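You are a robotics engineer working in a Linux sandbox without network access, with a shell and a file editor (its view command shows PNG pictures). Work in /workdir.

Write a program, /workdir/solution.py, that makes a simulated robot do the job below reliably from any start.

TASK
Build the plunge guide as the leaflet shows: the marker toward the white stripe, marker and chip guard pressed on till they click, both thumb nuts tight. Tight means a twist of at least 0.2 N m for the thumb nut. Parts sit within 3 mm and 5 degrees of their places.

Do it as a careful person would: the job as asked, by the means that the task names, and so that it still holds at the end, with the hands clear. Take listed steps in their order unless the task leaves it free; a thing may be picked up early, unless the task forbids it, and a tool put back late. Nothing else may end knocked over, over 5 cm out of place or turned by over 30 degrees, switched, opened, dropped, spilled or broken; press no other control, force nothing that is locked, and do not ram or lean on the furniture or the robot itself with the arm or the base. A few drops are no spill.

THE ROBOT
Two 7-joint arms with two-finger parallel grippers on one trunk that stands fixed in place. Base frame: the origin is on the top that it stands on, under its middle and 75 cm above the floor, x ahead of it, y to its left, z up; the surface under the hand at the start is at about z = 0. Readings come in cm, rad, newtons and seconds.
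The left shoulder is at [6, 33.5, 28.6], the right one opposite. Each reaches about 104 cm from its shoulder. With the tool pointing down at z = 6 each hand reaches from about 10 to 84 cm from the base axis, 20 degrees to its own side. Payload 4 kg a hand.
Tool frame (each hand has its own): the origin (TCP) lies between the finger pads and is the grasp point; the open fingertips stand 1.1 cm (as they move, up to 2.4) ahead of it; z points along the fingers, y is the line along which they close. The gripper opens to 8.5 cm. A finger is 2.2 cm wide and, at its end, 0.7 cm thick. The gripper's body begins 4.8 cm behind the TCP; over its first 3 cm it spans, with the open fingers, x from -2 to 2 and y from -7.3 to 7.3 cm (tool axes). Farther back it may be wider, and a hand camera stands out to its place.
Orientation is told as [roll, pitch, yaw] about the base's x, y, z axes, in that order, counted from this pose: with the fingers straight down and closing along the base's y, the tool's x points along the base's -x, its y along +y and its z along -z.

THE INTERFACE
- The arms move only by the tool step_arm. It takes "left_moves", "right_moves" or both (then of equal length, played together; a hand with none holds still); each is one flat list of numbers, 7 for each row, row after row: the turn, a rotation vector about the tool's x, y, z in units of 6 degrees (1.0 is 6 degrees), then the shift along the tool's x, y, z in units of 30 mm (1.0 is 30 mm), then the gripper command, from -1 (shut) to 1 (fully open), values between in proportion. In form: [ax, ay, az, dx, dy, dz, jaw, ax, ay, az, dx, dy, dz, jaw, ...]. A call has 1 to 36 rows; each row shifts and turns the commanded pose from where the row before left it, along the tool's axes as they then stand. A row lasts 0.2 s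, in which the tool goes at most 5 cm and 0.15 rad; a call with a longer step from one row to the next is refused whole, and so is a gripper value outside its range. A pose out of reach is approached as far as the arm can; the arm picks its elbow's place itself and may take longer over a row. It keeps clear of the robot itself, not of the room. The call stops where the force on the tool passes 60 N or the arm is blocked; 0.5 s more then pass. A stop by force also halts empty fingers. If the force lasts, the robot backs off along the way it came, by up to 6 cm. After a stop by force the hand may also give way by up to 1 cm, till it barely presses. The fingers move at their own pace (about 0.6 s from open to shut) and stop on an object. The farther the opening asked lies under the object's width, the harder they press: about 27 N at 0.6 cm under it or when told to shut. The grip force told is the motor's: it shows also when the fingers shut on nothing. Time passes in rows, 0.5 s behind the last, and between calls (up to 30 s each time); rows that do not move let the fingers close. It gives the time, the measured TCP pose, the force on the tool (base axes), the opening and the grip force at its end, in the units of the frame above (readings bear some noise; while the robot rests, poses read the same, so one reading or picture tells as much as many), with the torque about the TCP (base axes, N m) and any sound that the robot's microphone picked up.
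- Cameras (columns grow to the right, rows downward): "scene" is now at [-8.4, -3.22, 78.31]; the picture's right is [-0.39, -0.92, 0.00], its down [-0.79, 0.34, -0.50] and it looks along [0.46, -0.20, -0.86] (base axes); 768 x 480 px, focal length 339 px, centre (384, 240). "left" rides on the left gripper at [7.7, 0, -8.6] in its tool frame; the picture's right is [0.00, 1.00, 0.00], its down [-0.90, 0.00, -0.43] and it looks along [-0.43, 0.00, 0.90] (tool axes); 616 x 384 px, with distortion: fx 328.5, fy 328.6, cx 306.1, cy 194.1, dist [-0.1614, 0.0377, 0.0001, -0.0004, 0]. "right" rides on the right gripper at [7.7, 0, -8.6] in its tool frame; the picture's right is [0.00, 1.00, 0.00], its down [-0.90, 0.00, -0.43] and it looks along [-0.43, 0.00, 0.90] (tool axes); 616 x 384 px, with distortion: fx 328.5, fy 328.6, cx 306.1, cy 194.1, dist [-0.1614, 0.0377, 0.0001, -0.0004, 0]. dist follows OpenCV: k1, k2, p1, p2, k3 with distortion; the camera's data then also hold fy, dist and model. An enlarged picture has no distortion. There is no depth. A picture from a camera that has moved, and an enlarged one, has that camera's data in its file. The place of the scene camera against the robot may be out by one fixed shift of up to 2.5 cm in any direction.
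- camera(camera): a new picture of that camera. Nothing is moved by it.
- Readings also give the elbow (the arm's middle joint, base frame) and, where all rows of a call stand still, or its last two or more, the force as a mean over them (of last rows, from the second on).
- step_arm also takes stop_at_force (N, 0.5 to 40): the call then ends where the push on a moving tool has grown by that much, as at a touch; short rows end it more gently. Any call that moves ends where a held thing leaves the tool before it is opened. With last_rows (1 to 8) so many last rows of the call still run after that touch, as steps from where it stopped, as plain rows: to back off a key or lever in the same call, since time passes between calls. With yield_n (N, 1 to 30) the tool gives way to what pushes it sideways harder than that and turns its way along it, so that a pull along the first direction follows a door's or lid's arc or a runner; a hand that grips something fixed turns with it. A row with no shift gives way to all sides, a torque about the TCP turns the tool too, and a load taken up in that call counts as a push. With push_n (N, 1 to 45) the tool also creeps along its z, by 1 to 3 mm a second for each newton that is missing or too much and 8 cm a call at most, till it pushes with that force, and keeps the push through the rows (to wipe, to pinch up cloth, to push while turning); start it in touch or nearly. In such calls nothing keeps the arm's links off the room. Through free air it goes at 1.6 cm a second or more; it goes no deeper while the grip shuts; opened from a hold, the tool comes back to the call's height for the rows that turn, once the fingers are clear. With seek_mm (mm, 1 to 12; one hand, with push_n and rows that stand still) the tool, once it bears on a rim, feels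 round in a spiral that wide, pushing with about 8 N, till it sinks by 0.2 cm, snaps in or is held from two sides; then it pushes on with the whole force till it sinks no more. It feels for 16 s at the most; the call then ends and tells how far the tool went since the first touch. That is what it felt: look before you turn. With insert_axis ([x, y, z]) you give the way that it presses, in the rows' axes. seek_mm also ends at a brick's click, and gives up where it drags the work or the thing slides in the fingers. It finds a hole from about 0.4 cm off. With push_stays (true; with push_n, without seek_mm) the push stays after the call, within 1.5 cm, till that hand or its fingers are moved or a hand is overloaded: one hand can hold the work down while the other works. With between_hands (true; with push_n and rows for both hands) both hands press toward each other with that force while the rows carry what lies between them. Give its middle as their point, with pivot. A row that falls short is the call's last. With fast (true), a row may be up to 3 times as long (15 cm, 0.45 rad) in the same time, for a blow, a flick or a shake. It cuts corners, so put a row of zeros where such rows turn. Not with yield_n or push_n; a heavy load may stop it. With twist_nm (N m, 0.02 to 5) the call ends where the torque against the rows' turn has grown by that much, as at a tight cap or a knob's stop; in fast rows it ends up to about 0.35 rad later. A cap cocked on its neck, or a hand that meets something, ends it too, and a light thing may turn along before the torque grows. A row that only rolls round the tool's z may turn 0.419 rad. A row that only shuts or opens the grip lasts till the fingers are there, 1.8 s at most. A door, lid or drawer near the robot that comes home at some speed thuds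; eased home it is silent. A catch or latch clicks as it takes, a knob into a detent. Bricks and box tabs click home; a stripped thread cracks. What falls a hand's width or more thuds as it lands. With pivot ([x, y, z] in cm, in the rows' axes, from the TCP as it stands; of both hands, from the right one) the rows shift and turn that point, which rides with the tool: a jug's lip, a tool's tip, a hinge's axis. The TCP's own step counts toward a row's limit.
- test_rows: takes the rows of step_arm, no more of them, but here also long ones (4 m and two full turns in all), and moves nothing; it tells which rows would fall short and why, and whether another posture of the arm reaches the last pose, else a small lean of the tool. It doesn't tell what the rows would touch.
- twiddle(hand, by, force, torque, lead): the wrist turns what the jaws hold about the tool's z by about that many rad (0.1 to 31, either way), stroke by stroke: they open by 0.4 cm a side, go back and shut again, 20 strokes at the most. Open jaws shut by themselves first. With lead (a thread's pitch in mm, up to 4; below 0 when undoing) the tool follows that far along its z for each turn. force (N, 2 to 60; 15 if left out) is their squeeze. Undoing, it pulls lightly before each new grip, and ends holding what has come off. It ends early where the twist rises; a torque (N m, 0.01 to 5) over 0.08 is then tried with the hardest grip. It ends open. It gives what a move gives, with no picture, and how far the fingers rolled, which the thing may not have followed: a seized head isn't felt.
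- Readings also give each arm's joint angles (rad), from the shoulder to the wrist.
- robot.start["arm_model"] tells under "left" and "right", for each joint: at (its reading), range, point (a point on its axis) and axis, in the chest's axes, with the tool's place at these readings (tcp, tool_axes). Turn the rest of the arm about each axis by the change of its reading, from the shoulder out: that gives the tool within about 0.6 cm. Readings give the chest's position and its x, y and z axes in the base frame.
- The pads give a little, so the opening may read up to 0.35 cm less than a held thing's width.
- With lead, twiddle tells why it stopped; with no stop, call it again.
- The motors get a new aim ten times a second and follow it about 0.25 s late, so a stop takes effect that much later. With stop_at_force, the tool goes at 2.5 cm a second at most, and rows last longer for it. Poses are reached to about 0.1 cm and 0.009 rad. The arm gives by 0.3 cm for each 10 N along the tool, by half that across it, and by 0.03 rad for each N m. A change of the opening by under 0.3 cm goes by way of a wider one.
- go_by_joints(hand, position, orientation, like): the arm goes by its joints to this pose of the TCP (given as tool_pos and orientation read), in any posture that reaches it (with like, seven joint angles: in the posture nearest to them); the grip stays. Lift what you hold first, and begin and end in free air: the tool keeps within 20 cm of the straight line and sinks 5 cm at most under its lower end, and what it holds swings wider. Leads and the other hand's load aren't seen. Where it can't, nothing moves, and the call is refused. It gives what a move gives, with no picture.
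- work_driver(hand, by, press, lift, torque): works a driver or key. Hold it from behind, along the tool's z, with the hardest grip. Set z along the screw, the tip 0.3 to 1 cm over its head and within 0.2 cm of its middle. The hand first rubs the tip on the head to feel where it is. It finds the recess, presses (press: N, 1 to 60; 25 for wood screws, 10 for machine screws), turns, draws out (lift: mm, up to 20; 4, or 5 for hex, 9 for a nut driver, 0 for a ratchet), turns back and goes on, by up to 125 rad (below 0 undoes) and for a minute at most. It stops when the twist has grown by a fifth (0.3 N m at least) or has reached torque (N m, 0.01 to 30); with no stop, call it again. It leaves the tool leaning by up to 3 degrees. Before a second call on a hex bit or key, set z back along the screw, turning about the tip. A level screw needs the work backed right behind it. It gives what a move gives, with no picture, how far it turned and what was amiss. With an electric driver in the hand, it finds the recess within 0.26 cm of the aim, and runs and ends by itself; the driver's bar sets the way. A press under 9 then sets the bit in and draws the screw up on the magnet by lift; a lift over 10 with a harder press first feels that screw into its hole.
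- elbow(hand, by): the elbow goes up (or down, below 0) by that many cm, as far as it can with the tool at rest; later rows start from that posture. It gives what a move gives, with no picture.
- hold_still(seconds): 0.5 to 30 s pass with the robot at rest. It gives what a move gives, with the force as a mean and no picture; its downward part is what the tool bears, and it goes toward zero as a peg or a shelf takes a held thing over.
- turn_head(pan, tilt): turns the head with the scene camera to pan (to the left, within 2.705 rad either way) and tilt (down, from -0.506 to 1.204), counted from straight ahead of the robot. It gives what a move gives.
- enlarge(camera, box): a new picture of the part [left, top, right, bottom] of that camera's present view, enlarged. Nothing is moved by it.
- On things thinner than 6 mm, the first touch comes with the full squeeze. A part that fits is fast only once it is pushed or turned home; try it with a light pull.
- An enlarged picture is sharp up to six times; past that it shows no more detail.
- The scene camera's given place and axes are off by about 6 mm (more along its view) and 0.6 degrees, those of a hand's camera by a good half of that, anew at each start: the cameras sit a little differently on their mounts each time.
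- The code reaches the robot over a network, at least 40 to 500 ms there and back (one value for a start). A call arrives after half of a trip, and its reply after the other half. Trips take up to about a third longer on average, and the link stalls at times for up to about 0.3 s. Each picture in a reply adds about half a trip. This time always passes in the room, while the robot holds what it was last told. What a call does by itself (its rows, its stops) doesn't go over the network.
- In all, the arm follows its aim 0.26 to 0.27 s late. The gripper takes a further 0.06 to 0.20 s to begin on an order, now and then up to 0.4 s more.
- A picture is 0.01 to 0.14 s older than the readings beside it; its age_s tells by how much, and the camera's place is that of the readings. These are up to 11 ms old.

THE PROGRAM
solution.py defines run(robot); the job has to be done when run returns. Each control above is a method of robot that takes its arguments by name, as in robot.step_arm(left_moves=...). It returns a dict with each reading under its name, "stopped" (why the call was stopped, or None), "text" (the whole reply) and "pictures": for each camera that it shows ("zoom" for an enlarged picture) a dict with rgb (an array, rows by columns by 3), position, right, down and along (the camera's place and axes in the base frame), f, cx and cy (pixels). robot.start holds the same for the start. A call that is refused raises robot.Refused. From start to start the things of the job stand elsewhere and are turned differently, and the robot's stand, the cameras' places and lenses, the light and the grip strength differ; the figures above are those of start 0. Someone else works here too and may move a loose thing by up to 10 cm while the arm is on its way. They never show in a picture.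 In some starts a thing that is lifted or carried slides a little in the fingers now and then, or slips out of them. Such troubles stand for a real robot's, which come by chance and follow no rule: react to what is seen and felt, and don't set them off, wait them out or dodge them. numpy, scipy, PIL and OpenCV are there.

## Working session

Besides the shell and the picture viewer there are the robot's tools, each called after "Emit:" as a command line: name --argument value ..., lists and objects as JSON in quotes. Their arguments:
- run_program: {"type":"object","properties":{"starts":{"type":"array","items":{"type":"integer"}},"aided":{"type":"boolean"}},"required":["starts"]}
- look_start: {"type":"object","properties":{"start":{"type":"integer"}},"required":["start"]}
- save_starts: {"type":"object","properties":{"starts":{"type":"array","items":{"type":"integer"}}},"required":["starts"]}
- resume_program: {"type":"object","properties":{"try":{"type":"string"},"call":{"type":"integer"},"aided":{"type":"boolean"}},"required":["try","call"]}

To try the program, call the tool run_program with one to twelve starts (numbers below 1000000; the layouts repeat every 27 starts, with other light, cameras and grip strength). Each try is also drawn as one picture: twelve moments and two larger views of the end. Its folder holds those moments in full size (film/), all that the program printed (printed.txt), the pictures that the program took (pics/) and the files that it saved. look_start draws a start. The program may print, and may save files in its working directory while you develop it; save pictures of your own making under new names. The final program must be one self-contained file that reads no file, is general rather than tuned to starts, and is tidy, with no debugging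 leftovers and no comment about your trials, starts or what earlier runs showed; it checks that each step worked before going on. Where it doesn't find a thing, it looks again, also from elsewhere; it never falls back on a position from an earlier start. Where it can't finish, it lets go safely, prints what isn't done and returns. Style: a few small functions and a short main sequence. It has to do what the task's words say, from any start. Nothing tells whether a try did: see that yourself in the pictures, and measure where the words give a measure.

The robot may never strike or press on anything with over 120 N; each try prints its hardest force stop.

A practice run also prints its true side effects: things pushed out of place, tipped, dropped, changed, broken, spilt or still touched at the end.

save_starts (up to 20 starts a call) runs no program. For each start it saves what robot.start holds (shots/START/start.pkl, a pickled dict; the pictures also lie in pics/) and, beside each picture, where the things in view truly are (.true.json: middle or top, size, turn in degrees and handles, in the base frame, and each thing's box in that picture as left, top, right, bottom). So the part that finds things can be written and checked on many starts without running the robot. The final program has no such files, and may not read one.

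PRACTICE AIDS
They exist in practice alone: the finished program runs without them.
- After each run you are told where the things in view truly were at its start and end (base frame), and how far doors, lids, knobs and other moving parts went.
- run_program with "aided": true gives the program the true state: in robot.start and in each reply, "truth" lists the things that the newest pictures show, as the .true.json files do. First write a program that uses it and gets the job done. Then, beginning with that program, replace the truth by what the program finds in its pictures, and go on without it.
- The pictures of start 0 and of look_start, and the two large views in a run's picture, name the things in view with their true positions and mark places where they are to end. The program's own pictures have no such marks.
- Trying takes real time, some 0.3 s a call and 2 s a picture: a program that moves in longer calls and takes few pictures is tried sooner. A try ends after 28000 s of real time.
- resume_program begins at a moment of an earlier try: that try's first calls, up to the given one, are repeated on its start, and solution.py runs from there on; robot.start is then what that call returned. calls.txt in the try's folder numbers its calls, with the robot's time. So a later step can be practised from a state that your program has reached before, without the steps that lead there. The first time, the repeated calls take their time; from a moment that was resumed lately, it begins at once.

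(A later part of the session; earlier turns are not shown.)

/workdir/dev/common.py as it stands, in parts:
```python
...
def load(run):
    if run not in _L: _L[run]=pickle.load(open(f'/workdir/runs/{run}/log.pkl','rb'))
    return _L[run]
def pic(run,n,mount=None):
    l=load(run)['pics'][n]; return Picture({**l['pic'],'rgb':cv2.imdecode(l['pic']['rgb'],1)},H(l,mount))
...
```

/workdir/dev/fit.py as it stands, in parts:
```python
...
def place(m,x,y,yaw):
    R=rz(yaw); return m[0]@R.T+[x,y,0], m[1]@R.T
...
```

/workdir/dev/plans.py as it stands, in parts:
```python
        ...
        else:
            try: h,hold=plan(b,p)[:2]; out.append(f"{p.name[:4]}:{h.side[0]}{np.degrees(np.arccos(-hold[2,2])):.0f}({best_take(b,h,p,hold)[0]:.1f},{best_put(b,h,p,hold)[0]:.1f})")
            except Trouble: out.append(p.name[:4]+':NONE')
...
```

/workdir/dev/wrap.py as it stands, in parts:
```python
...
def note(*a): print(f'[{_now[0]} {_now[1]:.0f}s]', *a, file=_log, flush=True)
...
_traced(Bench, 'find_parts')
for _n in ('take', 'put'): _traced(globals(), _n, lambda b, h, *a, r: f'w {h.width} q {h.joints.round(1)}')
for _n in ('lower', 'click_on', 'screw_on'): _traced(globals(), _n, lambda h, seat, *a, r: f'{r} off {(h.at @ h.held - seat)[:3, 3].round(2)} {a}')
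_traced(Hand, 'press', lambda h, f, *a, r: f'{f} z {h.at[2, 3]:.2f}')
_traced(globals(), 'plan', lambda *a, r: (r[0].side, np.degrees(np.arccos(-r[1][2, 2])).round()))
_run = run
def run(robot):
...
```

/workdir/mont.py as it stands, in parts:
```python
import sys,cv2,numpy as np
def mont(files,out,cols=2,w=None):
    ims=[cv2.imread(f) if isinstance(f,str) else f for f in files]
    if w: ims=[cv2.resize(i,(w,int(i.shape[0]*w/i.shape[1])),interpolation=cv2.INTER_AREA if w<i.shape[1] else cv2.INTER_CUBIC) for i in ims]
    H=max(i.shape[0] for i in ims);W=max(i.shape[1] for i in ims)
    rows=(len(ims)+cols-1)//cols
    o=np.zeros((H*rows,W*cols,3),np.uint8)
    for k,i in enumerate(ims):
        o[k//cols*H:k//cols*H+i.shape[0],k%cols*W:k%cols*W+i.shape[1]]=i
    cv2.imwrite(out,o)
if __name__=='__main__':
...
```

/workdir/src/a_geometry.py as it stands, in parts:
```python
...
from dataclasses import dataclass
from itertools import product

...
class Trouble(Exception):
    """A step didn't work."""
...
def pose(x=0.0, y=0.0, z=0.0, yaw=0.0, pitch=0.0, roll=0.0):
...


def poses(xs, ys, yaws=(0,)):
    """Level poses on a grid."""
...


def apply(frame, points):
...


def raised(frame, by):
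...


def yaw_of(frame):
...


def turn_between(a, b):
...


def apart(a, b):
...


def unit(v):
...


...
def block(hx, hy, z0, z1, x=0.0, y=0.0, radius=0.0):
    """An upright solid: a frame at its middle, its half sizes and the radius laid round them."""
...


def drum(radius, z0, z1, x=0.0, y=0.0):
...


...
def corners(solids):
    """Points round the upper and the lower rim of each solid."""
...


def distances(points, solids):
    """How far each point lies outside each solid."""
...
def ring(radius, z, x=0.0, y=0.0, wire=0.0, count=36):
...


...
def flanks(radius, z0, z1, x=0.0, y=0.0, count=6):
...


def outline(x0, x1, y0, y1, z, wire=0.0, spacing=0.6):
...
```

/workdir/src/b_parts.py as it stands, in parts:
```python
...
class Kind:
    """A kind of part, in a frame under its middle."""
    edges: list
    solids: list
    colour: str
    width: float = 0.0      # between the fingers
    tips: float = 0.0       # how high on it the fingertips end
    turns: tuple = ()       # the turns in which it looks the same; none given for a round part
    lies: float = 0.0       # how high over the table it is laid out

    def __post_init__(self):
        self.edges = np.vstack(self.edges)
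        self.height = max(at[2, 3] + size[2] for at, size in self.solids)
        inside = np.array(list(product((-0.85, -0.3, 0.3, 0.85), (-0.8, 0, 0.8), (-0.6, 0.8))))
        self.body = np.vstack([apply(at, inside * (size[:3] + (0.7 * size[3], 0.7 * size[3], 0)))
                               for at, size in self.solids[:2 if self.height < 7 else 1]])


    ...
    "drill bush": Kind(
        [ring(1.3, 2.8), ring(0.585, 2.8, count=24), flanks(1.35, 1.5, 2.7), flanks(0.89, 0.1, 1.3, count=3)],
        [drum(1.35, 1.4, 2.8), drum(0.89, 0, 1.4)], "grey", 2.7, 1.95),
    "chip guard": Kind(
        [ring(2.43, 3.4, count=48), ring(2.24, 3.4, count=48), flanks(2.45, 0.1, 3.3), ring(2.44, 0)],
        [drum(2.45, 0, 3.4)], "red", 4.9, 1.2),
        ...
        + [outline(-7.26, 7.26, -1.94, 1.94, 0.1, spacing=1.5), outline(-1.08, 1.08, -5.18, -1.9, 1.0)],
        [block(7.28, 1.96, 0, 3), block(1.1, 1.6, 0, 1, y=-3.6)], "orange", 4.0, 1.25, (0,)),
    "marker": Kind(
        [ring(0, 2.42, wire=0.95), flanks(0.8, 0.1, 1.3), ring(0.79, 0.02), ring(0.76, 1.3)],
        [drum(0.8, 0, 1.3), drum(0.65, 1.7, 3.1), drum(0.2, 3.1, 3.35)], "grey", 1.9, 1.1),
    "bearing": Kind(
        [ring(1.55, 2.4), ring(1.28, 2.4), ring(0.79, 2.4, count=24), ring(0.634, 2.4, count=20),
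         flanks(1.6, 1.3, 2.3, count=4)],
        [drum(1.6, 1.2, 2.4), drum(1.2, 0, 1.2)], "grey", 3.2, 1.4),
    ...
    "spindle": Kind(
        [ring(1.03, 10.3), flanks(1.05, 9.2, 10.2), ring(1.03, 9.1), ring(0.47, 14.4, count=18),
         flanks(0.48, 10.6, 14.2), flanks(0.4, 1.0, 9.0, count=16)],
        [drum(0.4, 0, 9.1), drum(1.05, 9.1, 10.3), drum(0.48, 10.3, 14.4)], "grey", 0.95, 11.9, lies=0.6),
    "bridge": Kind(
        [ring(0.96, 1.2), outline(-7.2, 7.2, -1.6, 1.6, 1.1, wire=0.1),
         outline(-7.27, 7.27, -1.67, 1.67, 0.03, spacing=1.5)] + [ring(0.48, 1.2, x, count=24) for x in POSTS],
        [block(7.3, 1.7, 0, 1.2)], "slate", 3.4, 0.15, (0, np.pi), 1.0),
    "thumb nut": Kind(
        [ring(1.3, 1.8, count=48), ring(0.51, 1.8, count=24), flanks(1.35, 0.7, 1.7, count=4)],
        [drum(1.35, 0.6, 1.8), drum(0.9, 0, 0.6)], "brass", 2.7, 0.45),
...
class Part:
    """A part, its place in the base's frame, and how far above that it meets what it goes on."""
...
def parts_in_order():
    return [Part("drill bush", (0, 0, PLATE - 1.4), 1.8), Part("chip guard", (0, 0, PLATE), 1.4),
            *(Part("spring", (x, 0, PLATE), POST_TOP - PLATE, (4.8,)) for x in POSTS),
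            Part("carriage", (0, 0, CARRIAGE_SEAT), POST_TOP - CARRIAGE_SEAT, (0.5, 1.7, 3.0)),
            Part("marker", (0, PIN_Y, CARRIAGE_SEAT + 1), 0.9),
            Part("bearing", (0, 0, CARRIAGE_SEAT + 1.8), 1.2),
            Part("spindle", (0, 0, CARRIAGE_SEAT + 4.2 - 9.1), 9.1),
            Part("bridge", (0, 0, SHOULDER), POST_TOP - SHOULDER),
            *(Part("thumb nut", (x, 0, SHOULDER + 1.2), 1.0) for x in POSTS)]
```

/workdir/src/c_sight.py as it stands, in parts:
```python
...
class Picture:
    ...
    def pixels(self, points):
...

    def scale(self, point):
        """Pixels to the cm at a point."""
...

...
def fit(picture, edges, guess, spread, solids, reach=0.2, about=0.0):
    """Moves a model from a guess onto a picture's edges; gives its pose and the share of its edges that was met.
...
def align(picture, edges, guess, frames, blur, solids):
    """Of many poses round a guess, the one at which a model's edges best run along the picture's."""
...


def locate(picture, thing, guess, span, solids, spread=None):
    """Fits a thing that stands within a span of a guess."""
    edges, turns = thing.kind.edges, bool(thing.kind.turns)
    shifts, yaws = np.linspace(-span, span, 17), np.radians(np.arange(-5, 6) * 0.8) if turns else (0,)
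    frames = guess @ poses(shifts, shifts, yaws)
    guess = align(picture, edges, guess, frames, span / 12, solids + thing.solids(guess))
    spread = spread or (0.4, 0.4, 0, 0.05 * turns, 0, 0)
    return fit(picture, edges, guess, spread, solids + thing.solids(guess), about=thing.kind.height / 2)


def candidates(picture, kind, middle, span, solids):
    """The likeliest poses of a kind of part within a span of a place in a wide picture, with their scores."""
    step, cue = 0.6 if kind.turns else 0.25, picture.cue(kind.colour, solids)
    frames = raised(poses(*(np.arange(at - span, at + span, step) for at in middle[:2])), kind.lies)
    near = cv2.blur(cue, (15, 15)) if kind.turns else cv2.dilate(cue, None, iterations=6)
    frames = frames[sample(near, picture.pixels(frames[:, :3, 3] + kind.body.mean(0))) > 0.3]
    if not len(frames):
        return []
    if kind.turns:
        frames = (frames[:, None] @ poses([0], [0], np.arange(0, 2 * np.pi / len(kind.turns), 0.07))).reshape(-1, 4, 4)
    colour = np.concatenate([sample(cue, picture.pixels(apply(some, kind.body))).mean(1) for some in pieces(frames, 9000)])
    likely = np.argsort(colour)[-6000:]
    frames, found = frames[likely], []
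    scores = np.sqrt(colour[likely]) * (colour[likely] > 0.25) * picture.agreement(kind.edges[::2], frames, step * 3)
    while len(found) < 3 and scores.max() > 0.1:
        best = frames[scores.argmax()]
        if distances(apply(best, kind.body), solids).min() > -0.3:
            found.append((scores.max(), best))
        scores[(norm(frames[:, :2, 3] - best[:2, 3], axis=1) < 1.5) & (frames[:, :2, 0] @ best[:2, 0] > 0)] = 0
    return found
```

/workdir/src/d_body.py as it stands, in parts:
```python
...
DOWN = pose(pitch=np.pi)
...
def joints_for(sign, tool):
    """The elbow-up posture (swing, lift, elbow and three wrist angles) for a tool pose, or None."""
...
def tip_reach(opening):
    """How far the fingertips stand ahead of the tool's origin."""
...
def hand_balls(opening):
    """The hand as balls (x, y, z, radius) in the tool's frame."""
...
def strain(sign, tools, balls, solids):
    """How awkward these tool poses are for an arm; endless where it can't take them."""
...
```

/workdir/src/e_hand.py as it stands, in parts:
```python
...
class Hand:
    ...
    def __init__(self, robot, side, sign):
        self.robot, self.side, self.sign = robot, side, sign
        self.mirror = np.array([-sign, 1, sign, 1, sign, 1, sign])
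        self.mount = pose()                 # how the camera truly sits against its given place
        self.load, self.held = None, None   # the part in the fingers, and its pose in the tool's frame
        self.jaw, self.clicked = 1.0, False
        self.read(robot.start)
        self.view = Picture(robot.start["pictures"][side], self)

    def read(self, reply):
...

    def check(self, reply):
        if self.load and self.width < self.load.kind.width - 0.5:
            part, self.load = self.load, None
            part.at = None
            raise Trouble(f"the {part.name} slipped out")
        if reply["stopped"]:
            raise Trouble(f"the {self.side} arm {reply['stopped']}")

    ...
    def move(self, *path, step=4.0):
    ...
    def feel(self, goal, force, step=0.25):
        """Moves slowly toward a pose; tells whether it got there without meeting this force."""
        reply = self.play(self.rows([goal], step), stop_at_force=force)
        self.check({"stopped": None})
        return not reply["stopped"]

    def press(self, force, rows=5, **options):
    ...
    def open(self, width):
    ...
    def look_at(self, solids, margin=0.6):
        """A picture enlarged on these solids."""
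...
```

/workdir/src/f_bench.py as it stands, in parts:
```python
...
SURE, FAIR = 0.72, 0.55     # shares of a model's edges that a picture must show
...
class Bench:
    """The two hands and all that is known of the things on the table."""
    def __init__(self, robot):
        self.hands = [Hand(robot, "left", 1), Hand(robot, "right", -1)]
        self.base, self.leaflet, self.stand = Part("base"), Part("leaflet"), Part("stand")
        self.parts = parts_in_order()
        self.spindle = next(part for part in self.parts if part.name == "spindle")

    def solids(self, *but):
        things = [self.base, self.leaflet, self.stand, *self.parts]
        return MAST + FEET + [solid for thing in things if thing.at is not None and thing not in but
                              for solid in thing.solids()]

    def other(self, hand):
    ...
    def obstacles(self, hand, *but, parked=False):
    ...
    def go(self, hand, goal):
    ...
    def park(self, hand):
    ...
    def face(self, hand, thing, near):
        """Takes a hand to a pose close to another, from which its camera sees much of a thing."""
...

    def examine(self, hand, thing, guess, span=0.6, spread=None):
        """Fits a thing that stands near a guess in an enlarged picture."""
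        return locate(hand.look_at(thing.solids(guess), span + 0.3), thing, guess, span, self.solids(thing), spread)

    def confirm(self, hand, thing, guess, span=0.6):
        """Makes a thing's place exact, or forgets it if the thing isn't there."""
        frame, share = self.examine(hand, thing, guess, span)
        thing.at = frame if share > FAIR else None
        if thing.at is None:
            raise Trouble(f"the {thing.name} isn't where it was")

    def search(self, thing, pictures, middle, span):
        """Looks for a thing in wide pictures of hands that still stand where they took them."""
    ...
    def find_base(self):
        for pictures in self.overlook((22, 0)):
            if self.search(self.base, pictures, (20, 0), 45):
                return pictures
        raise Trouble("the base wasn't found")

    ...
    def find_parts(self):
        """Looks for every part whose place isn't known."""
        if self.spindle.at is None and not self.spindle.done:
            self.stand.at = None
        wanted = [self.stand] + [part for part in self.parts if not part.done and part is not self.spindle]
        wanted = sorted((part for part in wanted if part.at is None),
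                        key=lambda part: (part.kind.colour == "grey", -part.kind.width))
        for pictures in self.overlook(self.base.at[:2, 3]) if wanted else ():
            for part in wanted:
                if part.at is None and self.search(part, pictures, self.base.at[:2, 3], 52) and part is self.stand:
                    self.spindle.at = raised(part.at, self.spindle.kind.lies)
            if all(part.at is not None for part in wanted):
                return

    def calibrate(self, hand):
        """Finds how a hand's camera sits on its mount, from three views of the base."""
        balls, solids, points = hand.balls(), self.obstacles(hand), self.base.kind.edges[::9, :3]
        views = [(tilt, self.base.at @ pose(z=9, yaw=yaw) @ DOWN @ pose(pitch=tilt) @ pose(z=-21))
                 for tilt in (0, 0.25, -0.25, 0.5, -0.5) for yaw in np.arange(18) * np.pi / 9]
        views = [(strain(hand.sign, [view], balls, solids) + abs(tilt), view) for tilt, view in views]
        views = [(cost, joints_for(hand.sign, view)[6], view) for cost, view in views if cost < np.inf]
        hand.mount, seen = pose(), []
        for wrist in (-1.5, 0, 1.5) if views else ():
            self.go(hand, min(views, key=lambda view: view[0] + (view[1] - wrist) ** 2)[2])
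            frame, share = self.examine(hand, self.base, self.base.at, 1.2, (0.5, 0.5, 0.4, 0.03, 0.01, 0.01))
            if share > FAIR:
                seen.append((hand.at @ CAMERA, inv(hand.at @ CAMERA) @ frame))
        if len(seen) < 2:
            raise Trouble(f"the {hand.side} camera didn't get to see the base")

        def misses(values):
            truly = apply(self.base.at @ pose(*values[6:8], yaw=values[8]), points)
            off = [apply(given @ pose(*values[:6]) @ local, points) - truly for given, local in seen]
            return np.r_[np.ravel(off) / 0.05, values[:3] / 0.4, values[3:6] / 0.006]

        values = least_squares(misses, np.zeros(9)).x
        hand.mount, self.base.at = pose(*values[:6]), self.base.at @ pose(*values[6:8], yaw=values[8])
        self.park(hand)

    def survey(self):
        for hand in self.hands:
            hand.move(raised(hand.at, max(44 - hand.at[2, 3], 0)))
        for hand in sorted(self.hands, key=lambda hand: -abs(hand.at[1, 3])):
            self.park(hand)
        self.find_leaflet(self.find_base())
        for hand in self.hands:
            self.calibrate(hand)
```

View /tmp/a.png

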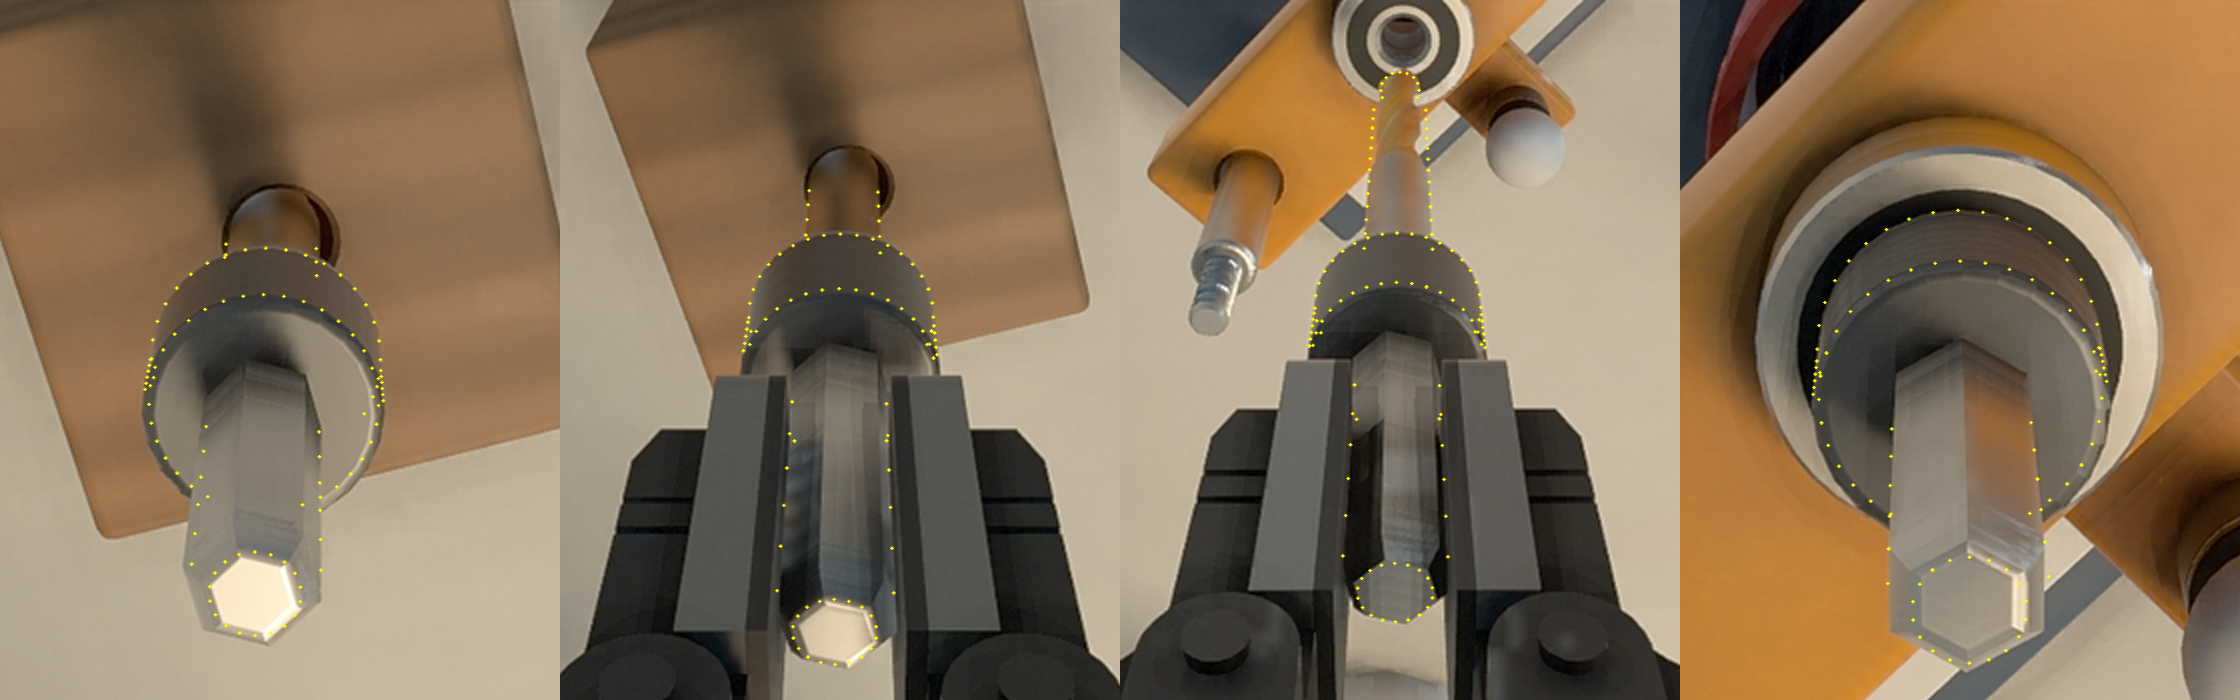

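```bash
cd /workdir && python3 - <<'E'
def sub(f,*pairs):
    s=open(f).read()
    for a,b in zip(pairs[::2],pairs[1::2]):
        assert a in s,(f,a); s=s.replace(a,b)
    open(f,'w').write(s)
import inspect
open('/workdir/dev/ed.py','w').write('''def sub(f,*pairs):
    f='/workdir/'+f; s=open(f).read()
    for a,b in zip(pairs[::2],pairs[1::2]):
        assert a in s,(f,a); s=s.replace(a,b)
    open(f,'w').write(s)
def between(f,a,b,new):
    f='/workdir/'+f; s=open(f).read(); i=s.index(a); j=s.index(b,i+1) if b else len(s); open(f,'w').write(s[:i]+new+s[j:])
''')
exec(open('/workdir/dev/ed.py').read())
sub('src/b_parts.py',
'''[ring(1.3, 2.8), ring(0.585, 2.8, count=24), flanks(1.35, 1.5, 2.7), flanks(0.89, 0.1, 1.3, count=3)]''','''[ring(1.305, 2.8), ring(0.585, 2.8, count=24), flanks(1.36, 1.5, 2.7), ring(1.345, 1.42, count=24),
         flanks(0.89, 0.1, 1.3, count=3)]''',
'ring(2.43, 3.4, count=48), ring(2.24, 3.4, count=48), flanks(2.45, 0.1, 3.3), ring(2.44, 0)','ring(2.437, 3.4, count=48), ring(2.236, 3.4, count=48), flanks(2.45, 0.1, 3.3), ring(2.45, 0)',
'ring(0, 2.42, wire=0.95), flanks(0.8, 0.1, 1.3), ring(0.79, 0.02), ring(0.76, 1.3)','ring(0, 2.39, wire=0.95), flanks(0.8, 0.1, 1.1), ring(0.8, 0.02), ring(0.79, 1.14)',
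'[drum(0.8, 0, 1.3), drum(0.65','[drum(0.8, 0, 1.15), drum(0.65',
'ring(0.79, 2.4, count=24), ring(0.634, 2.4, count=20),\n         flanks(1.6, 1.3, 2.3, count=4)]','ring(0.8, 2.4, count=24), ring(0.634, 2.4, count=20),\n         flanks(1.59, 1.3, 2.3, count=4), ring(1.585, 1.22, count=24)]',
'''[ring(1.03, 10.3), flanks(1.05, 9.2, 10.2), ring(1.03, 9.1), ring(0.47, 14.4, count=18),
         flanks(0.48, 10.6, 14.2), flanks(0.4, 1.0, 9.0, count=16)],
        [drum(0.4, 0, 9.1), drum(1.05, 9.1, 10.3), drum(0.48, 10.3, 14.4)], "grey", 0.95, 11.9, lies=0.6)''','''[ring(1.06, 10.35), flanks(1.1, 9.1, 10.3), ring(1.1, 9.02), ring(0.35, 14.4, count=18), flanks(0.51, 10.6, 14.2),
         flanks(0.5, 4.8, 9.0, count=12), flanks(0.39, 0.3, 4.3, count=8), ring(0.38, 0.1, count=16)],
        [drum(0.4, 0, 9.0), drum(1.08, 9.0, 10.35), drum(0.42, 10.35, 14.4)], "grey", 1.05, 11.9, lies=0.6, leans=0.015)''',
'''[ring(0.96, 1.2), outline(-7.2, 7.2, -1.6, 1.6, 1.1, wire=0.1),
         outline(-7.27, 7.27, -1.67, 1.67, 0.03, spacing=1.5)] + [ring(0.48, 1.2''','''[ring(0.95, 1.2), outline(-7.1, 7.1, -1.5, 1.5, 1.0, wire=0.2),
         outline(-7.27, 7.27, -1.67, 1.67, 0.05, spacing=1.5)] + [ring(0.465, 1.2''',
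'ring(1.3, 1.8, count=48), ring(0.51, 1.8, count=24), flanks(1.35, 0.7','ring(1.305, 1.8, count=48), ring(0.515, 1.8, count=24), flanks(1.32, 0.7',
'''laid out

    def __post''','''laid out
    leans: float = 0.0      # and how far it may lean there

    def __post''',
'''    "thumb nut": Kind(''','''    "rest": Kind([outline(-3.5, 3.5, -2.5, 2.5, 1)], [block(0.5, 2.5, 0, 0.95, x) for x in (-3, 3)], "wood"),
    "thumb nut": Kind(''',
'CARRIAGE_SEAT + 1), 0.9)','CARRIAGE_SEAT + 1.2), 1.0)','CARRIAGE_SEAT + 4.2 - 9.1), 9.1)','CARRIAGE_SEAT + 4.2 - 9.0), 9.0)',
'block(1.1, 1.6, 0, 1, y=-3.6)','block(1.1, 1.6, 0, 1.05, y=-3.6)')
between('src/c_sight.py','def locate(','def candidates(','''def locate(picture, thing, guess, span, solids):
    """Fits a thing that stands within a span of a guess. A camera that isn't calibrated may misjudge its height too."""
    kind, shifts = thing.kind, np.linspace(-span, span, 17)
    frames = guess @ poses(shifts, shifts, np.radians(np.arange(-5, 6) * 0.8) if kind.turns else (0,))
    spread = (0.4, 0.4, 0, 0.05 * bool(kind.turns), kind.leans, kind.leans)
    if not picture.hand.calibrated:
        ray, spread = unit((picture.camera - guess)[:3, 3]), (0.5, 0.5, 0.5, 0.03, 0.01, 0.01)
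        frames = np.vstack([pose(*ray * depth) @ frames for depth in np.linspace(-1.2, 1.2, 5)])
    guess = align(picture, kind.edges, guess, frames, span / 12, solids + thing.solids(guess))
    return fit(picture, kind.edges, guess, spread, solids + thing.solids(guess), about=kind.height / 2)


''')
sub('src/e_hand.py','self.jaw, self.clicked = 1.0, False','self.seen = None                    # that pose as the camera had it at the grasp\n        self.jaw, self.calibrated, self.clicked = 1.0, False, False',
'''    def check(self, reply):
        if self.load and self.width < self.load.kind.width - 0.5:
            part, self.load = self.load, None
            part.at = None
            raise Trouble(f"the {part.name} slipped out")
        if reply''','''    def check_load(self):
        if self.load and self.width < self.load.kind.width - 0.5:
            part, self.load = self.load, None
            part.at = None
            raise Trouble(f"the {part.name} slipped out")

    def check(self, reply):
        self.check_load()
        if reply''','self.check({"stopped": None})','self.check_load()')
sub('src/f_bench.py','self.stand = Part("base"), Part("leaflet"), Part("stand")','self.stand, self.rest = Part("base"), Part("leaflet"), Part("stand"), Part("rest")',
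'self.stand, *self.parts]','self.stand, self.rest, *self.parts]',
'''guess, span=0.6, spread=None):''','''guess, span=0.6):''',', self.solids(thing), spread)',', self.solids(thing))',
'''            if self.search(self.base, pictures, (20, 0), 45):
''','''            if self.search(self.base, pictures, (20, 0), 45):
                self.base.at = pose(*self.base.at[:2, 3], yaw=yaw_of(self.base.at))
''',
'''                if part.at is None and self.search(part, pictures, self.base.at[:2, 3], 52) and part is self.stand:
                    self.spindle.at = raised(part.at, self.spindle.kind.lies)
''','''                if part.at is None and self.search(part, pictures, self.base.at[:2, 3], 52):
                    if part is self.stand:
                        self.spindle.at = raised(part.at, self.spindle.kind.lies)
                    if part.name == "bridge":
                        self.rest.at = raised(part.at, -part.kind.lies)
''')
between('src/f_bench.py','    def calibrate(','    def survey(','''    def circle_base(self, hand):
        """Pictures of the base from above, with the wrist turned three ways."""
        balls, solids = hand.balls(), self.obstacles(hand)
        views = [(tilt, self.base.at @ pose(z=9, yaw=yaw) @ DOWN @ pose(pitch=tilt) @ pose(z=-21))
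                 for tilt in (0, 0.25, -0.25, 0.5, -0.5) for yaw in np.arange(18) * np.pi / 9]
        views = [(strain(hand.sign, [view], balls, solids) + abs(tilt), view) for tilt, view in views]
        views = [(cost, joints_for(hand.sign, view)[6], view) for cost, view in views if cost < np.inf]
        for wrist in (-1.5, 0, 1.5) if views else ():
            self.go(hand, min(views, key=lambda view: view[0] + (view[1] - wrist) ** 2)[2])
            yield hand.look_at(self.base.solids(), 1.5)

    def calibrate(self, hand):
        """Finds how a hand's camera sits on its mount: so that all its views put the base in one place."""
        points = self.base.kind.edges[::9, :3]

        def misses(values):
            truly = apply(self.base.at @ pose(*values[6:8], yaw=values[8]), points)
            off = [apply(given @ pose(*values[:6]) @ local, points) - truly for given, local in seen]
            return np.r_[np.ravel(off) / 0.05, values[:3] / 0.4, values[3:6] / 0.006]

        for _ in range(3):
            pictures = list(self.circle_base(hand))
            for span in (1.2, 0.6):
                fits = [(*locate(picture, self.base, self.base.at, span, self.solids(self.base)), picture) for picture in pictures]
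                least = max([SURE] + [share - 0.15 for _, share, _ in fits])
                seen = [(picture.given, inv(picture.camera) @ frame) for frame, share, picture in fits if share > least]
                if seen:
                    values = least_squares(misses, np.zeros(9)).x
                    hand.mount, self.base.at = pose(*values[:6]), self.base.at @ pose(*values[6:8], yaw=values[8])
            if len(seen) >= 2 and np.abs(misses(values)).max() < 6:
                hand.calibrated = True
                return self.park(hand)
            self.find_base()
        raise Trouble(f"the {hand.side} camera didn't get to see the base well")

''')
E
cat > src/g_plans.py <<'E'
# ---------------------------------------------------------------- choosing a hold

SLIGHT, STEEP = (0, 0.17, -0.17, 0.35, -0.35), (0.52, -0.52, 0.7, -0.7, 0.87, -0.87, 1.05, -1.05)
TAKING, LEAVING = 1.6, 0.9      # how much wider than a part the fingers open


@dataclass
class Plan:
    """Which hand takes a part and how, and where on the table it sets it down if it can't fit it with that hold."""
    cost: float = np.inf
    hand: Hand = None
    hold: np.ndarray = None
    spot: np.ndarray = None


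def grasp(kind, side, tilt):
    """The tool's pose in a part's frame."""
    height = kind.tips + 0.9 * np.cos(tilt) + 1.1 * abs(np.sin(tilt))
    return pose(z=height, yaw=side) @ DOWN @ pose(pitch=tilt) @ pose(z=0.9 - tip_reach(kind.width))


def best_turn(bench, hand, part, frame, hold, opening, heights):
    """Of the turns in which a part looks the same at a place, the easiest for a hand, and its strain."""
    solids, balls = bench.obstacles(hand, part, parked=True), hand_balls(part.kind.width + opening)
    frames = [frame @ pose(yaw=turn) for turn in part.kind.turns or np.arange(24) * np.pi / 12]
    costs = [strain(hand.sign, [raised(frame @ hold, height) for height in heights], balls, solids) for frame in frames]
    return min(costs), frames[np.argmin(costs)]


def best_take(bench, hand, part, hold, frame):
    return best_turn(bench, hand, part, frame, hold, TAKING, (0, 4, 9))


def best_put(bench, hand, part, hold):
    seat = bench.base.at @ pose(*part.seat)
    options = [(*best_turn(bench, hand, part, seat, hold, LEAVING, (drop, drop + 4, part.entry + 4)), drop)
               for drop in part.drops]
    return min(options, key=lambda option: option[0] + option[2])


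def best_plan(bench, part, start, tilts, spot=None):
    best = Plan()
    for tilt, hand, side in product(tilts, bench.hands, (0, np.pi) if part.kind.turns else (0,)):
        hold, cost = grasp(part.kind, side, tilt), 8 * abs(tilt)
        if cost < best.cost:
            cost += best_take(bench, hand, part, hold, start)[0]
        if cost < best.cost:
            cost += (best_put(bench, hand, part, hold) if spot is None else best_take(bench, hand, part, hold, spot))[0]
        if cost < best.cost:
            best = Plan(cost, hand, hold, spot)
    return best


def free_spots(bench, part):
    """Poses on the table with much room round them, the best first."""
    x, y = bench.base.at[:2, 3]
    spots = poses(np.arange(16, x + 24, 2), np.arange(y - 32, y + 33, 2), np.arange(8) * np.pi / 4 if part.kind.turns else (0,))
    points = apply(spots, corners(part.kind.solids[:2])[::3])
    gaps = distances(points.reshape(-1, 3), bench.solids(part)).min(0).reshape(len(spots), -1).min(1)
    merit = np.where(gaps > 2, np.minimum(gaps, 7) - 0.05 * norm(spots[:, :2, 3] - (30, 0), axis=1), -np.inf)
    while merit.max() > -np.inf:
        spot = spots[merit.argmax()]
        yield spot
        merit[norm(spots[:, :2, 3] - spot[:2, 3], axis=1) + 4 * norm(spots[:, :2, 0] - spot[:2, 0], axis=1) < 7] = -np.inf


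def plan(bench, part):
    """A nearly upright hold if there is one; else a stop on the table for a new hold; else a steep one."""
    slight, steep = ((0,), ()) if part.name == "thumb nut" else (SLIGHT, STEEP)
    best = best_plan(bench, part, part.at, slight)
    for spot in islice(free_spots(bench, part), 12) if best.cost == np.inf and part is not bench.spindle else ():
        if best.cost == np.inf and best_plan(bench, part, spot, slight).cost < np.inf:
            best = best_plan(bench, part, part.at, SLIGHT + STEEP, spot)
    if best.cost == np.inf:
        best = best_plan(bench, part, part.at, steep)
    if best.cost == np.inf:
        raise Trouble(f"no hand can take the {part.name} to its place")
    return best
E
rm src/g_steps.py; cat > src/h_steps.py <<'E'
# ---------------------------------------------------------------- handling a part

def see_load(hand, picture, guess):
    """Fits the load, which the fingers leave free to slide and to tip in one plane."""
    part = hand.load
    return fit(picture, part.kind.edges, guess, (0.2, 0.05, 0.2, 0.005, 0.05, 0.005), part.solids(guess), about=part.kind.tips + 0.9)


def take(bench, hand, part, hold):
    kind, frame = part.kind, best_take(bench, hand, part, hold, part.at)[1]
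    hand.open(kind.width + TAKING)
    bench.go(hand, raised(frame @ hold, 8))
    bench.confirm(hand, part, frame)
    frame, part.at = part.at, None
    hand.move(raised(frame @ hold, kind.height - kind.tips + 1.5))
    if not hand.feel(frame @ hold, 6, step=0.5):
        raise Trouble(f"the fingers met something by the {part.name}")
    hand.move(frame @ hold)
    hand.open(0)
    if abs(hand.width - kind.width) > 0.3:
        raise Trouble(f"the fingers missed the {part.name}")
    picture = hand.look_at(part.solids(frame), 1.0)
    part.at, share = locate(picture, part, frame, 0.5, bench.solids())
    if share < FAIR:
        part.at = None
        raise Trouble(f"the {part.name} isn't well in the fingers")
    hand.load, hand.held = part, inv(hand.at) @ part.at
    hand.seen = inv(hand.at) @ see_load(hand, picture, part.at)[0]
    hand.move(raised(hand.at, 8), step=2)


def review_hold(hand):
    """Sees whether the load has slid or tipped in the fingers since the grasp."""
    part, before = hand.load, hand.at @ hand.seen
    picture, pivot = hand.look_at(part.solids(), 1.0), pose(z=part.kind.tips + 0.9)
    slides = np.array([pose(x, 0, z, pitch=pitch) for x in np.linspace(-0.5, 0.5, 11)
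                       for z in np.linspace(-0.9, 0.5, 15) for pitch in np.linspace(-0.2, 0.2, 11)])
    slid = align(picture, part.kind.edges, before, before @ pivot @ slides @ inv(pivot), 0.05, part.solids())
    same, slid = see_load(hand, picture, before), see_load(hand, picture, slid)
    frame, share = slid if slid[1] > same[1] + 0.05 else same
    shifts = picture.pixels(apply(frame, part.kind.body)) - picture.pixels(apply(before, part.kind.body))
    if share > FAIR and norm(shifts, axis=1).max() > 0.06 * picture.scale(frame[:3, 3]):
        hand.held, hand.seen = hand.held @ inv(before) @ frame, inv(hand.at) @ frame
        part.at = hand.at @ hand.held


def carry(hand, frame, height, force, step=0.25):
    """Moves the load slowly to a height over a pose; tells whether it got there without meeting this force."""
    return hand.feel(raised(frame, height) @ inv(hand.held), force, step)


def let_go(hand):
    hand.open(hand.width + LEAVING)
    hand.move(raised(hand.at, 3), step=1)
    hand.move(raised(hand.at, max(5, 22 - hand.at[2, 3])))


def set_down(bench, hand, spot):
    part = hand.load
    spot = best_take(bench, hand, part, inv(hand.held), spot)[1]
    bench.go(hand, raised(spot, 3) @ inv(hand.held))
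    review_hold(hand)
    carry(hand, spot, 0.6, 4, step=0.5)
    carry(hand, spot, -0.5, 4, step=0.15)
    let_go(hand)
    part.at = spot


def bring(bench, hand):
    """Brings the load to just over its way in. Gives its place and how high over that it is to be let go."""
    part = hand.load
    _, seat, drop = best_put(bench, hand, part, inv(hand.held))
    above, within = raised(seat, part.entry + 3) @ inv(hand.held), inv(bench.base.at) @ seat
    bench.face(hand, bench.base, raised(above, max(26 - above[2, 3], 0)))
    bench.confirm(hand, bench.base, bench.base.at, 0.4)
    seat = bench.base.at @ within
    bench.go(hand, raised(seat, part.entry + 3) @ inv(hand.held))
    review_hold(hand)
    for height in (1.0, 0.4):
        carry(hand, seat, part.entry + height, 6, step=0.5)
    return seat, drop


def lower(hand, seat, drop):
    """Lowers the load to a height over its place, feeling for the way in if it catches."""
    part = hand.load
    stages = ((part.entry - 3, 0.25), (drop + 0.6, 0.5)) if part.entry > 4 else ()
    for height, step in (*stages, (drop - 0.2, 0.2)):
        if not carry(hand, seat, height, 10, step):
            break
    if (part.at - seat)[2, 3] > drop + 0.4:
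        hand.press(12, seek_mm=3)
    return (part.at - seat)[2, 3] < drop + 0.4


def click_on(hand, seat, drop):
    hand.clicked = False
    carry(hand, seat, drop - 0.2, 10, step=0.2)
    for force in (8, 14, 20):
        if not hand.clicked:
            hand.press(force)
    return hand.clicked


def screw_on(hand, seat, drop):
    carry(hand, seat, drop + 0.3, 3, step=0.15)
    hand.load = None
    for _ in range(6):
        reply = hand.read(hand.robot.twiddle(hand=hand.side, by=31, lead=1.25, torque=0.3))
        if reply["stopped"]:
            break
    return "torque asked for" in (reply["stopped"] or "")


FITTING = {"chip guard": click_on, "marker": click_on, "thumb nut": screw_on}


def put(bench, hand):
    part = hand.load
    for _ in range(3):
        seat, drop = bring(bench, hand)
        if FITTING.get(part.name, lower)(hand, seat, drop):
            let_go(hand)
            return inspect(bench, hand, part, seat)
        if not hand.load:
            break
        hand.move(raised(seat, part.entry + 3) @ inv(hand.held), step=1)
    raise Trouble(f"the {part.name} doesn't go home")


def inspect(bench, hand, part, seat):
    """Looks whether a part sits in its place; from then on it counts as a piece of the base."""
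    part.at, within = seat, inv(bench.base.at) @ seat
    bench.face(hand, part, hand.at)
    frame, share = fit(hand.look_at(part.solids()), part.kind.edges, seat, (0.05, 0.05, 0.3, 0, 0, 0), bench.solids(), 0.3)
    part.at = None
    if share < FAIR or apart(frame, seat) > 0.45:
        raise Trouble(f"the {part.name} isn't seen in its place")
    bench.base.kind.solids, part.done = bench.base.kind.solids + part.solids(within), True


def install(bench, part):
    for _ in range(6):
        try:
            if bench.base.at is None:
                bench.find_base()
            bench.find_parts()
            if part.at is None:
                raise Trouble(f"the {part.name} wasn't found")
            way = plan(bench, part)
            bench.park(bench.other(way.hand))
            take(bench, way.hand, part, way.hold)
            if way.spot is None:
                return put(bench, way.hand)
            set_down(bench, way.hand, way.spot)
        except Trouble as trouble:
            print(trouble)
            if any(hand.load for hand in bench.hands) or "place" in str(trouble) or "found" in str(trouble):
                raise
            for hand in bench.hands:
                if hand.at[2, 3] < 20:
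                    hand.open(max(hand.width, part.kind.width) + 1)
                    hand.move(raised(hand.at, 10), step=2)
    raise Trouble(f"the {part.name} isn't in place")


def run(robot):
    bench = Bench(robot)
    bench.survey()
    for part in bench.parts:
        install(bench, part)
    for hand in bench.hands:
        bench.park(hand)
E
python3 - <<'E'
exec(open('/workdir/dev/ed.py').read())
sub('src/a_geometry.py','import product','import islice, product')
sub('dev/wrap.py',"(r[0].side, np.degrees(np.arccos(-r[1][2, 2])).round())","f'{r.hand.side} {np.degrees(np.arccos(-r.hold[2, 2])):.0f} cost {r.cost:.1f} via {r.spot if r.spot is None else r.spot[:3, 3]}'",
"('take', 'put')","('take', 'put', 'set_down')",
"_run = run","""FITTING.update({k: globals()[v.__name__] for k, v in FITTING.items()})
_review = review_hold
def review_hold(h):
    old = h.held; _review(h)
    if h.held is not old: note('SLID', (inv(old) @ h.held)[:3, 3].round(2), np.degrees(turn_between(old, h.held)).round(1))
_run = run""")
open('/workdir/dev/quick.py','w').write('''

def _short(hand, seat, drop):
    carry(hand, seat, drop + 0.3, 3, step=0.15); hand.load = None
    hand.read(hand.robot.twiddle(hand=hand.side, by=4, lead=1.25, torque=0.3)); seat[2, 3] += 0.8
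    return True
FITTING["thumb nut"] = _short
''')
between('dev/plans.py',"            try: h,hold","            except","""            try:
                w=plan(b,p); o=f"{p.name[:4]}:{w.hand.side[0]}{np.degrees(np.arccos(-w.hold[2,2])):.0f}"
                if w.spot is not None: p.at=w.spot; w=plan(b,p); o+=f">{p.at[0,3]:.0f},{p.at[1,3]:.0f}>{w.hand.side[0]}{np.degrees(np.arccos(-w.hold[2,2])):.0f}"
                out.append(o+f"({w.cost:.1f})")
""")
E
./mk.sh wrap quick; time (for s in "4 5" "6 9" "11" "0 1 3"; do python3 dev/plans.py $s & done; wait); nproc
```

```text
1117 lines
0 [27.4 -0.9] dril:r0(2.4) chip:r0(1.2) spri:l0(1.3) spri:r0(1.3) carr:l0(0.0) mark:l20(3.5) bear:r0(2.1) spin:l0(0.0) brid:l0(0.1) thum:r0(2.0) thum:l0(1.9)
1 [21.8  0.5] dril:r0(2.4) chip:r0(1.2) spri:r0(1.3) spri:r0(1.3) carr:l0(0.0) mark:l30>36,10>l0(0.6) bear:r10(4.1) spin:l0(0.7) brid:l10(1.4) thum:l0(1.9) thum:l0(1.9)
3 [23.4  8.2] dril:r0(2.4) chip:r0(1.2) spri:r0(1.3) spri:r0(1.3) carr:l0(0.2) mark:l20(4.3) bear:r20(5.6) spin:l0(0.0) brid:l0(0.1) thum:r0(1.9) thum:r0(1.9)
6 [26.  19.8] dril:r10>16,-6>r0(2.9) chip:l10>48,-10>r0(1.3) spri:r10(2.3) spri:r10(2.3) carr:r0(0.0) mark:l10(3.9) bear:l20(6.3) spin:l0(0.4) brid:r0(0.4) thum:r0(4.5) thum:r0(1.9)
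9 [20.  19.5] dril:r10>42,-0>r0(2.4) chip:r10>42,-6>r0(1.2) spri:r0(1.4) spri:r10(2.3) carr:l20(6.6) mark:r0(1.3) bear:l10(5.2) spin:l0(0.8) brid:l0(0.8) thum:r0(2.2) thum:r0(1.9)
4 [20.9 19.7] dril:r20>26,-0>r0(2.4) chip:l10>26,-0>r0(1.2) spri:r0(1.3) spri:r10(2.3) carr:r0(0.0) mark:l10(4.9) bear:l30>22,-0>r0(2.1) spin:l0(0.7) brid:l0(0.8) thum:r0(1.9) thum:r0(1.9)
5 [26.5 18.1] dril:r10>42,-14>r0(2.4) chip:l10>44,-14>r0(1.2) spri:r0(1.3) spri:r10(2.3) carr:r0(0.2) mark:r0(0.7) bear:l10(4.9) spin:l0(0.3) brid:l0(0.4) thum:r0(1.9) thum:r0(1.9)
11 [  7.4 -17.6] dril:l0(2.4) chip:l0(2.3) spri:NONE spri:l20(3.6) carr:NONE mark:r20(4.9) bear:l0(3.1) spin:r10(2.0) brid:r40>30,0>l10(2.9) thum:l0(1.9) thum:NONE
2
real	0m30.501s
user	0m49.408s
sys	0m1.032s
```

```bash
cd /workdir && cat > /tmp/k.py <<'E'
exec(open('/workdir/dev/common.py').read())
for run,idx in (('011_start2',(7,8,9)),('011_start2',(4,5,6)),('010_start5',(2,3,4)),('010_start5',(5,6,7))):
    D=load(run); fs=[D['fits'][i] for i in idx]
    if any(f['name']!='base' for f in fs): print('skip'); continue
    b=Bench.__new__(Bench); b.base,b.leaflet,b.stand,b.rest=Part('base'),Part('leaflet'),Part('stand'),Part('rest'); b.parts=[]
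    ps=[pic(run,f['pics'][0],pose()) for f in fs]; h=ps[0].hand; h.calibrated=False
    for p in ps: p.hand=h
    b.base.at=pose(*fs[0]['guess'][:2,3],yaw=yaw_of(fs[0]['guess'])); b.circle_base=lambda h:ps; b.park=lambda h:0; b.find_base=lambda:print('again')
    _l=locate
    def locate(*a):
        r=_l(*a); print('   ',round(r[1],2),r[0][:3,3].round(2),end=''); return r
    t=time.time(); b.calibrate(h); locate=_l
    print('\n',run,h.side,h.mount[:3,3],turn_between(pose(),h.mount),b.base.at[:2,3],[t['centre'] for t in D['pics'][fs[0]['pics'][0]]['truth'] if 'base' in t['name']],round(time.time()-t,1))
E
python3 /tmp/k.py
```

```text
    0.96 [23.61 -1.67 -0.78]    0.96 [23.59 -1.88 -0.79]    0.95 [23.31 -1.9  -0.78]    0.96 [23.43 -1.76 -0.01]    0.96 [23.46 -1.72 -0.  ]    0.96 [23.43 -1.75 -0.  ]
 011_start2 right [-0.205  0.065 -0.799] [-0.005  0.     0.001] [23.443 -1.734] [[23.5, -1.7, 8.6]] 5.1
    0.99 [23.48 -1.69 -0.08]    0.94 [23.53 -1.72 -0.11]    0.88 [23.49 -1.83 -0.16]    0.99 [23.48 -1.76  0.04]    0.94 [23.46 -1.74  0.  ]    0.91 [23.46 -1.78 -0.05]
 011_start2 left [ 0.229 -0.165 -0.157] [-0.006 -0.004 -0.002] [23.473 -1.744] [[23.5, -1.7, 8.6]] 5.2
    0.96 [26.35 17.59 -0.78]    0.88 [26.11 17.98 -0.78]    0.91 [26.4  18.33 -0.03]    0.97 [26.38 17.95 -0.23]    0.9 [26.47 18.01 -0.29]    0.95 [26.5  17.99  0.47]again
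    0.97 [26.37 17.95 -0.22]    0.9 [26.47 18.01 -0.28]    0.95 [26.51 17.99  0.48]    0.97 [26.37 17.95 -0.22]    0.9 [26.47 18.01 -0.27]    0.94 [26.51 17.99  0.47]again
    0.97 [26.37 17.95 -0.21]    0.9 [26.47 18.01 -0.27]    0.95 [26.51 17.98  0.49]    0.97 [26.37 17.95 -0.22]    0.9 [26.47 18.01 -0.27]    0.94 [26.51 17.99  0.47]againTraceback (most recent call last):
  File "/tmp/k.py", line 12, in <module>
    t=time.time(); b.calibrate(h); locate=_l
                   ~~~~~~~~~~~^^^
  File "/workdir/src/f_bench.py", line 156, in calibrate
    raise Trouble(f"the {hand.side} camera didn't get to see the base well")
Trouble: the left camera didn't get to see the base well
```

```bash
cd /workdir && sed -i "s/^for run,idx in .*/for run,side in product(('010_start5','009_start5'),('left','right')):/; s/fs=\[D\['fits'\]\[i\] for i in idx\]/fs=[f for f in D['fits'] if f['spread'][0]==.5 and D['pics'][f['pics'][0]]['side']==side]/" /tmp/k.py && python3 /tmp/k.py
```

```text
    0.91 [26.77 17.78 -0.79]    0.96 [26.35 17.59 -0.78]    0.88 [26.11 17.98 -0.78]    0.91 [26.45 17.95 -0.  ]    0.97 [26.46 17.93  0.01]    0.88 [26.46 17.93 -0.04]
 010_start5 left [-0.18   0.19  -0.722] [-0.007 -0.003 -0.002] [26.466 17.949] [[26.5, 18.1, 8.6]] 3.2
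    0.91 [26.4  18.33 -0.03]    0.96 [26.84 18.02 -0.08]    0.93 [26.57 17.65 -0.09]    0.91 [26.49 17.99  0.03]    0.97 [26.49 18.    0.02]    0.97 [26.49 17.98  0.  ]
 010_start5 right [-0.142  0.127  0.026] [-0.002 -0.004 -0.001] [26.493 17.998] [[26.5, 18.1, 8.6]] 4.2
    0.9 [26.78 17.77 -0.79]    0.94 [26.34 17.62 -0.78]    0.92 [26.09 17.99 -0.79]    0.9 [26.46 17.95  0.01]    0.95 [26.46 17.95  0.02]    0.92 [26.45 17.94 -0.04]
 009_start5 left [-0.183  0.204 -0.716] [-0.007 -0.004 -0.001] [26.463 17.955] [[26.5, 18.1, 8.6]] 5.2
    0.93 [26.42 18.32 -0.02]    0.96 [26.85 18.   -0.04]    0.96 [26.57 17.62 -0.07]    0.94 [26.5  17.97  0.02]    0.96 [26.49 17.98  0.  ]    0.98 [26.49 17.96 -0.02]
 009_start5 right [-0.154  0.126  0.029] [-0.002 -0.003 -0.002] [26.492 17.979] [[26.5, 18.1, 8.6]] 5.1
```

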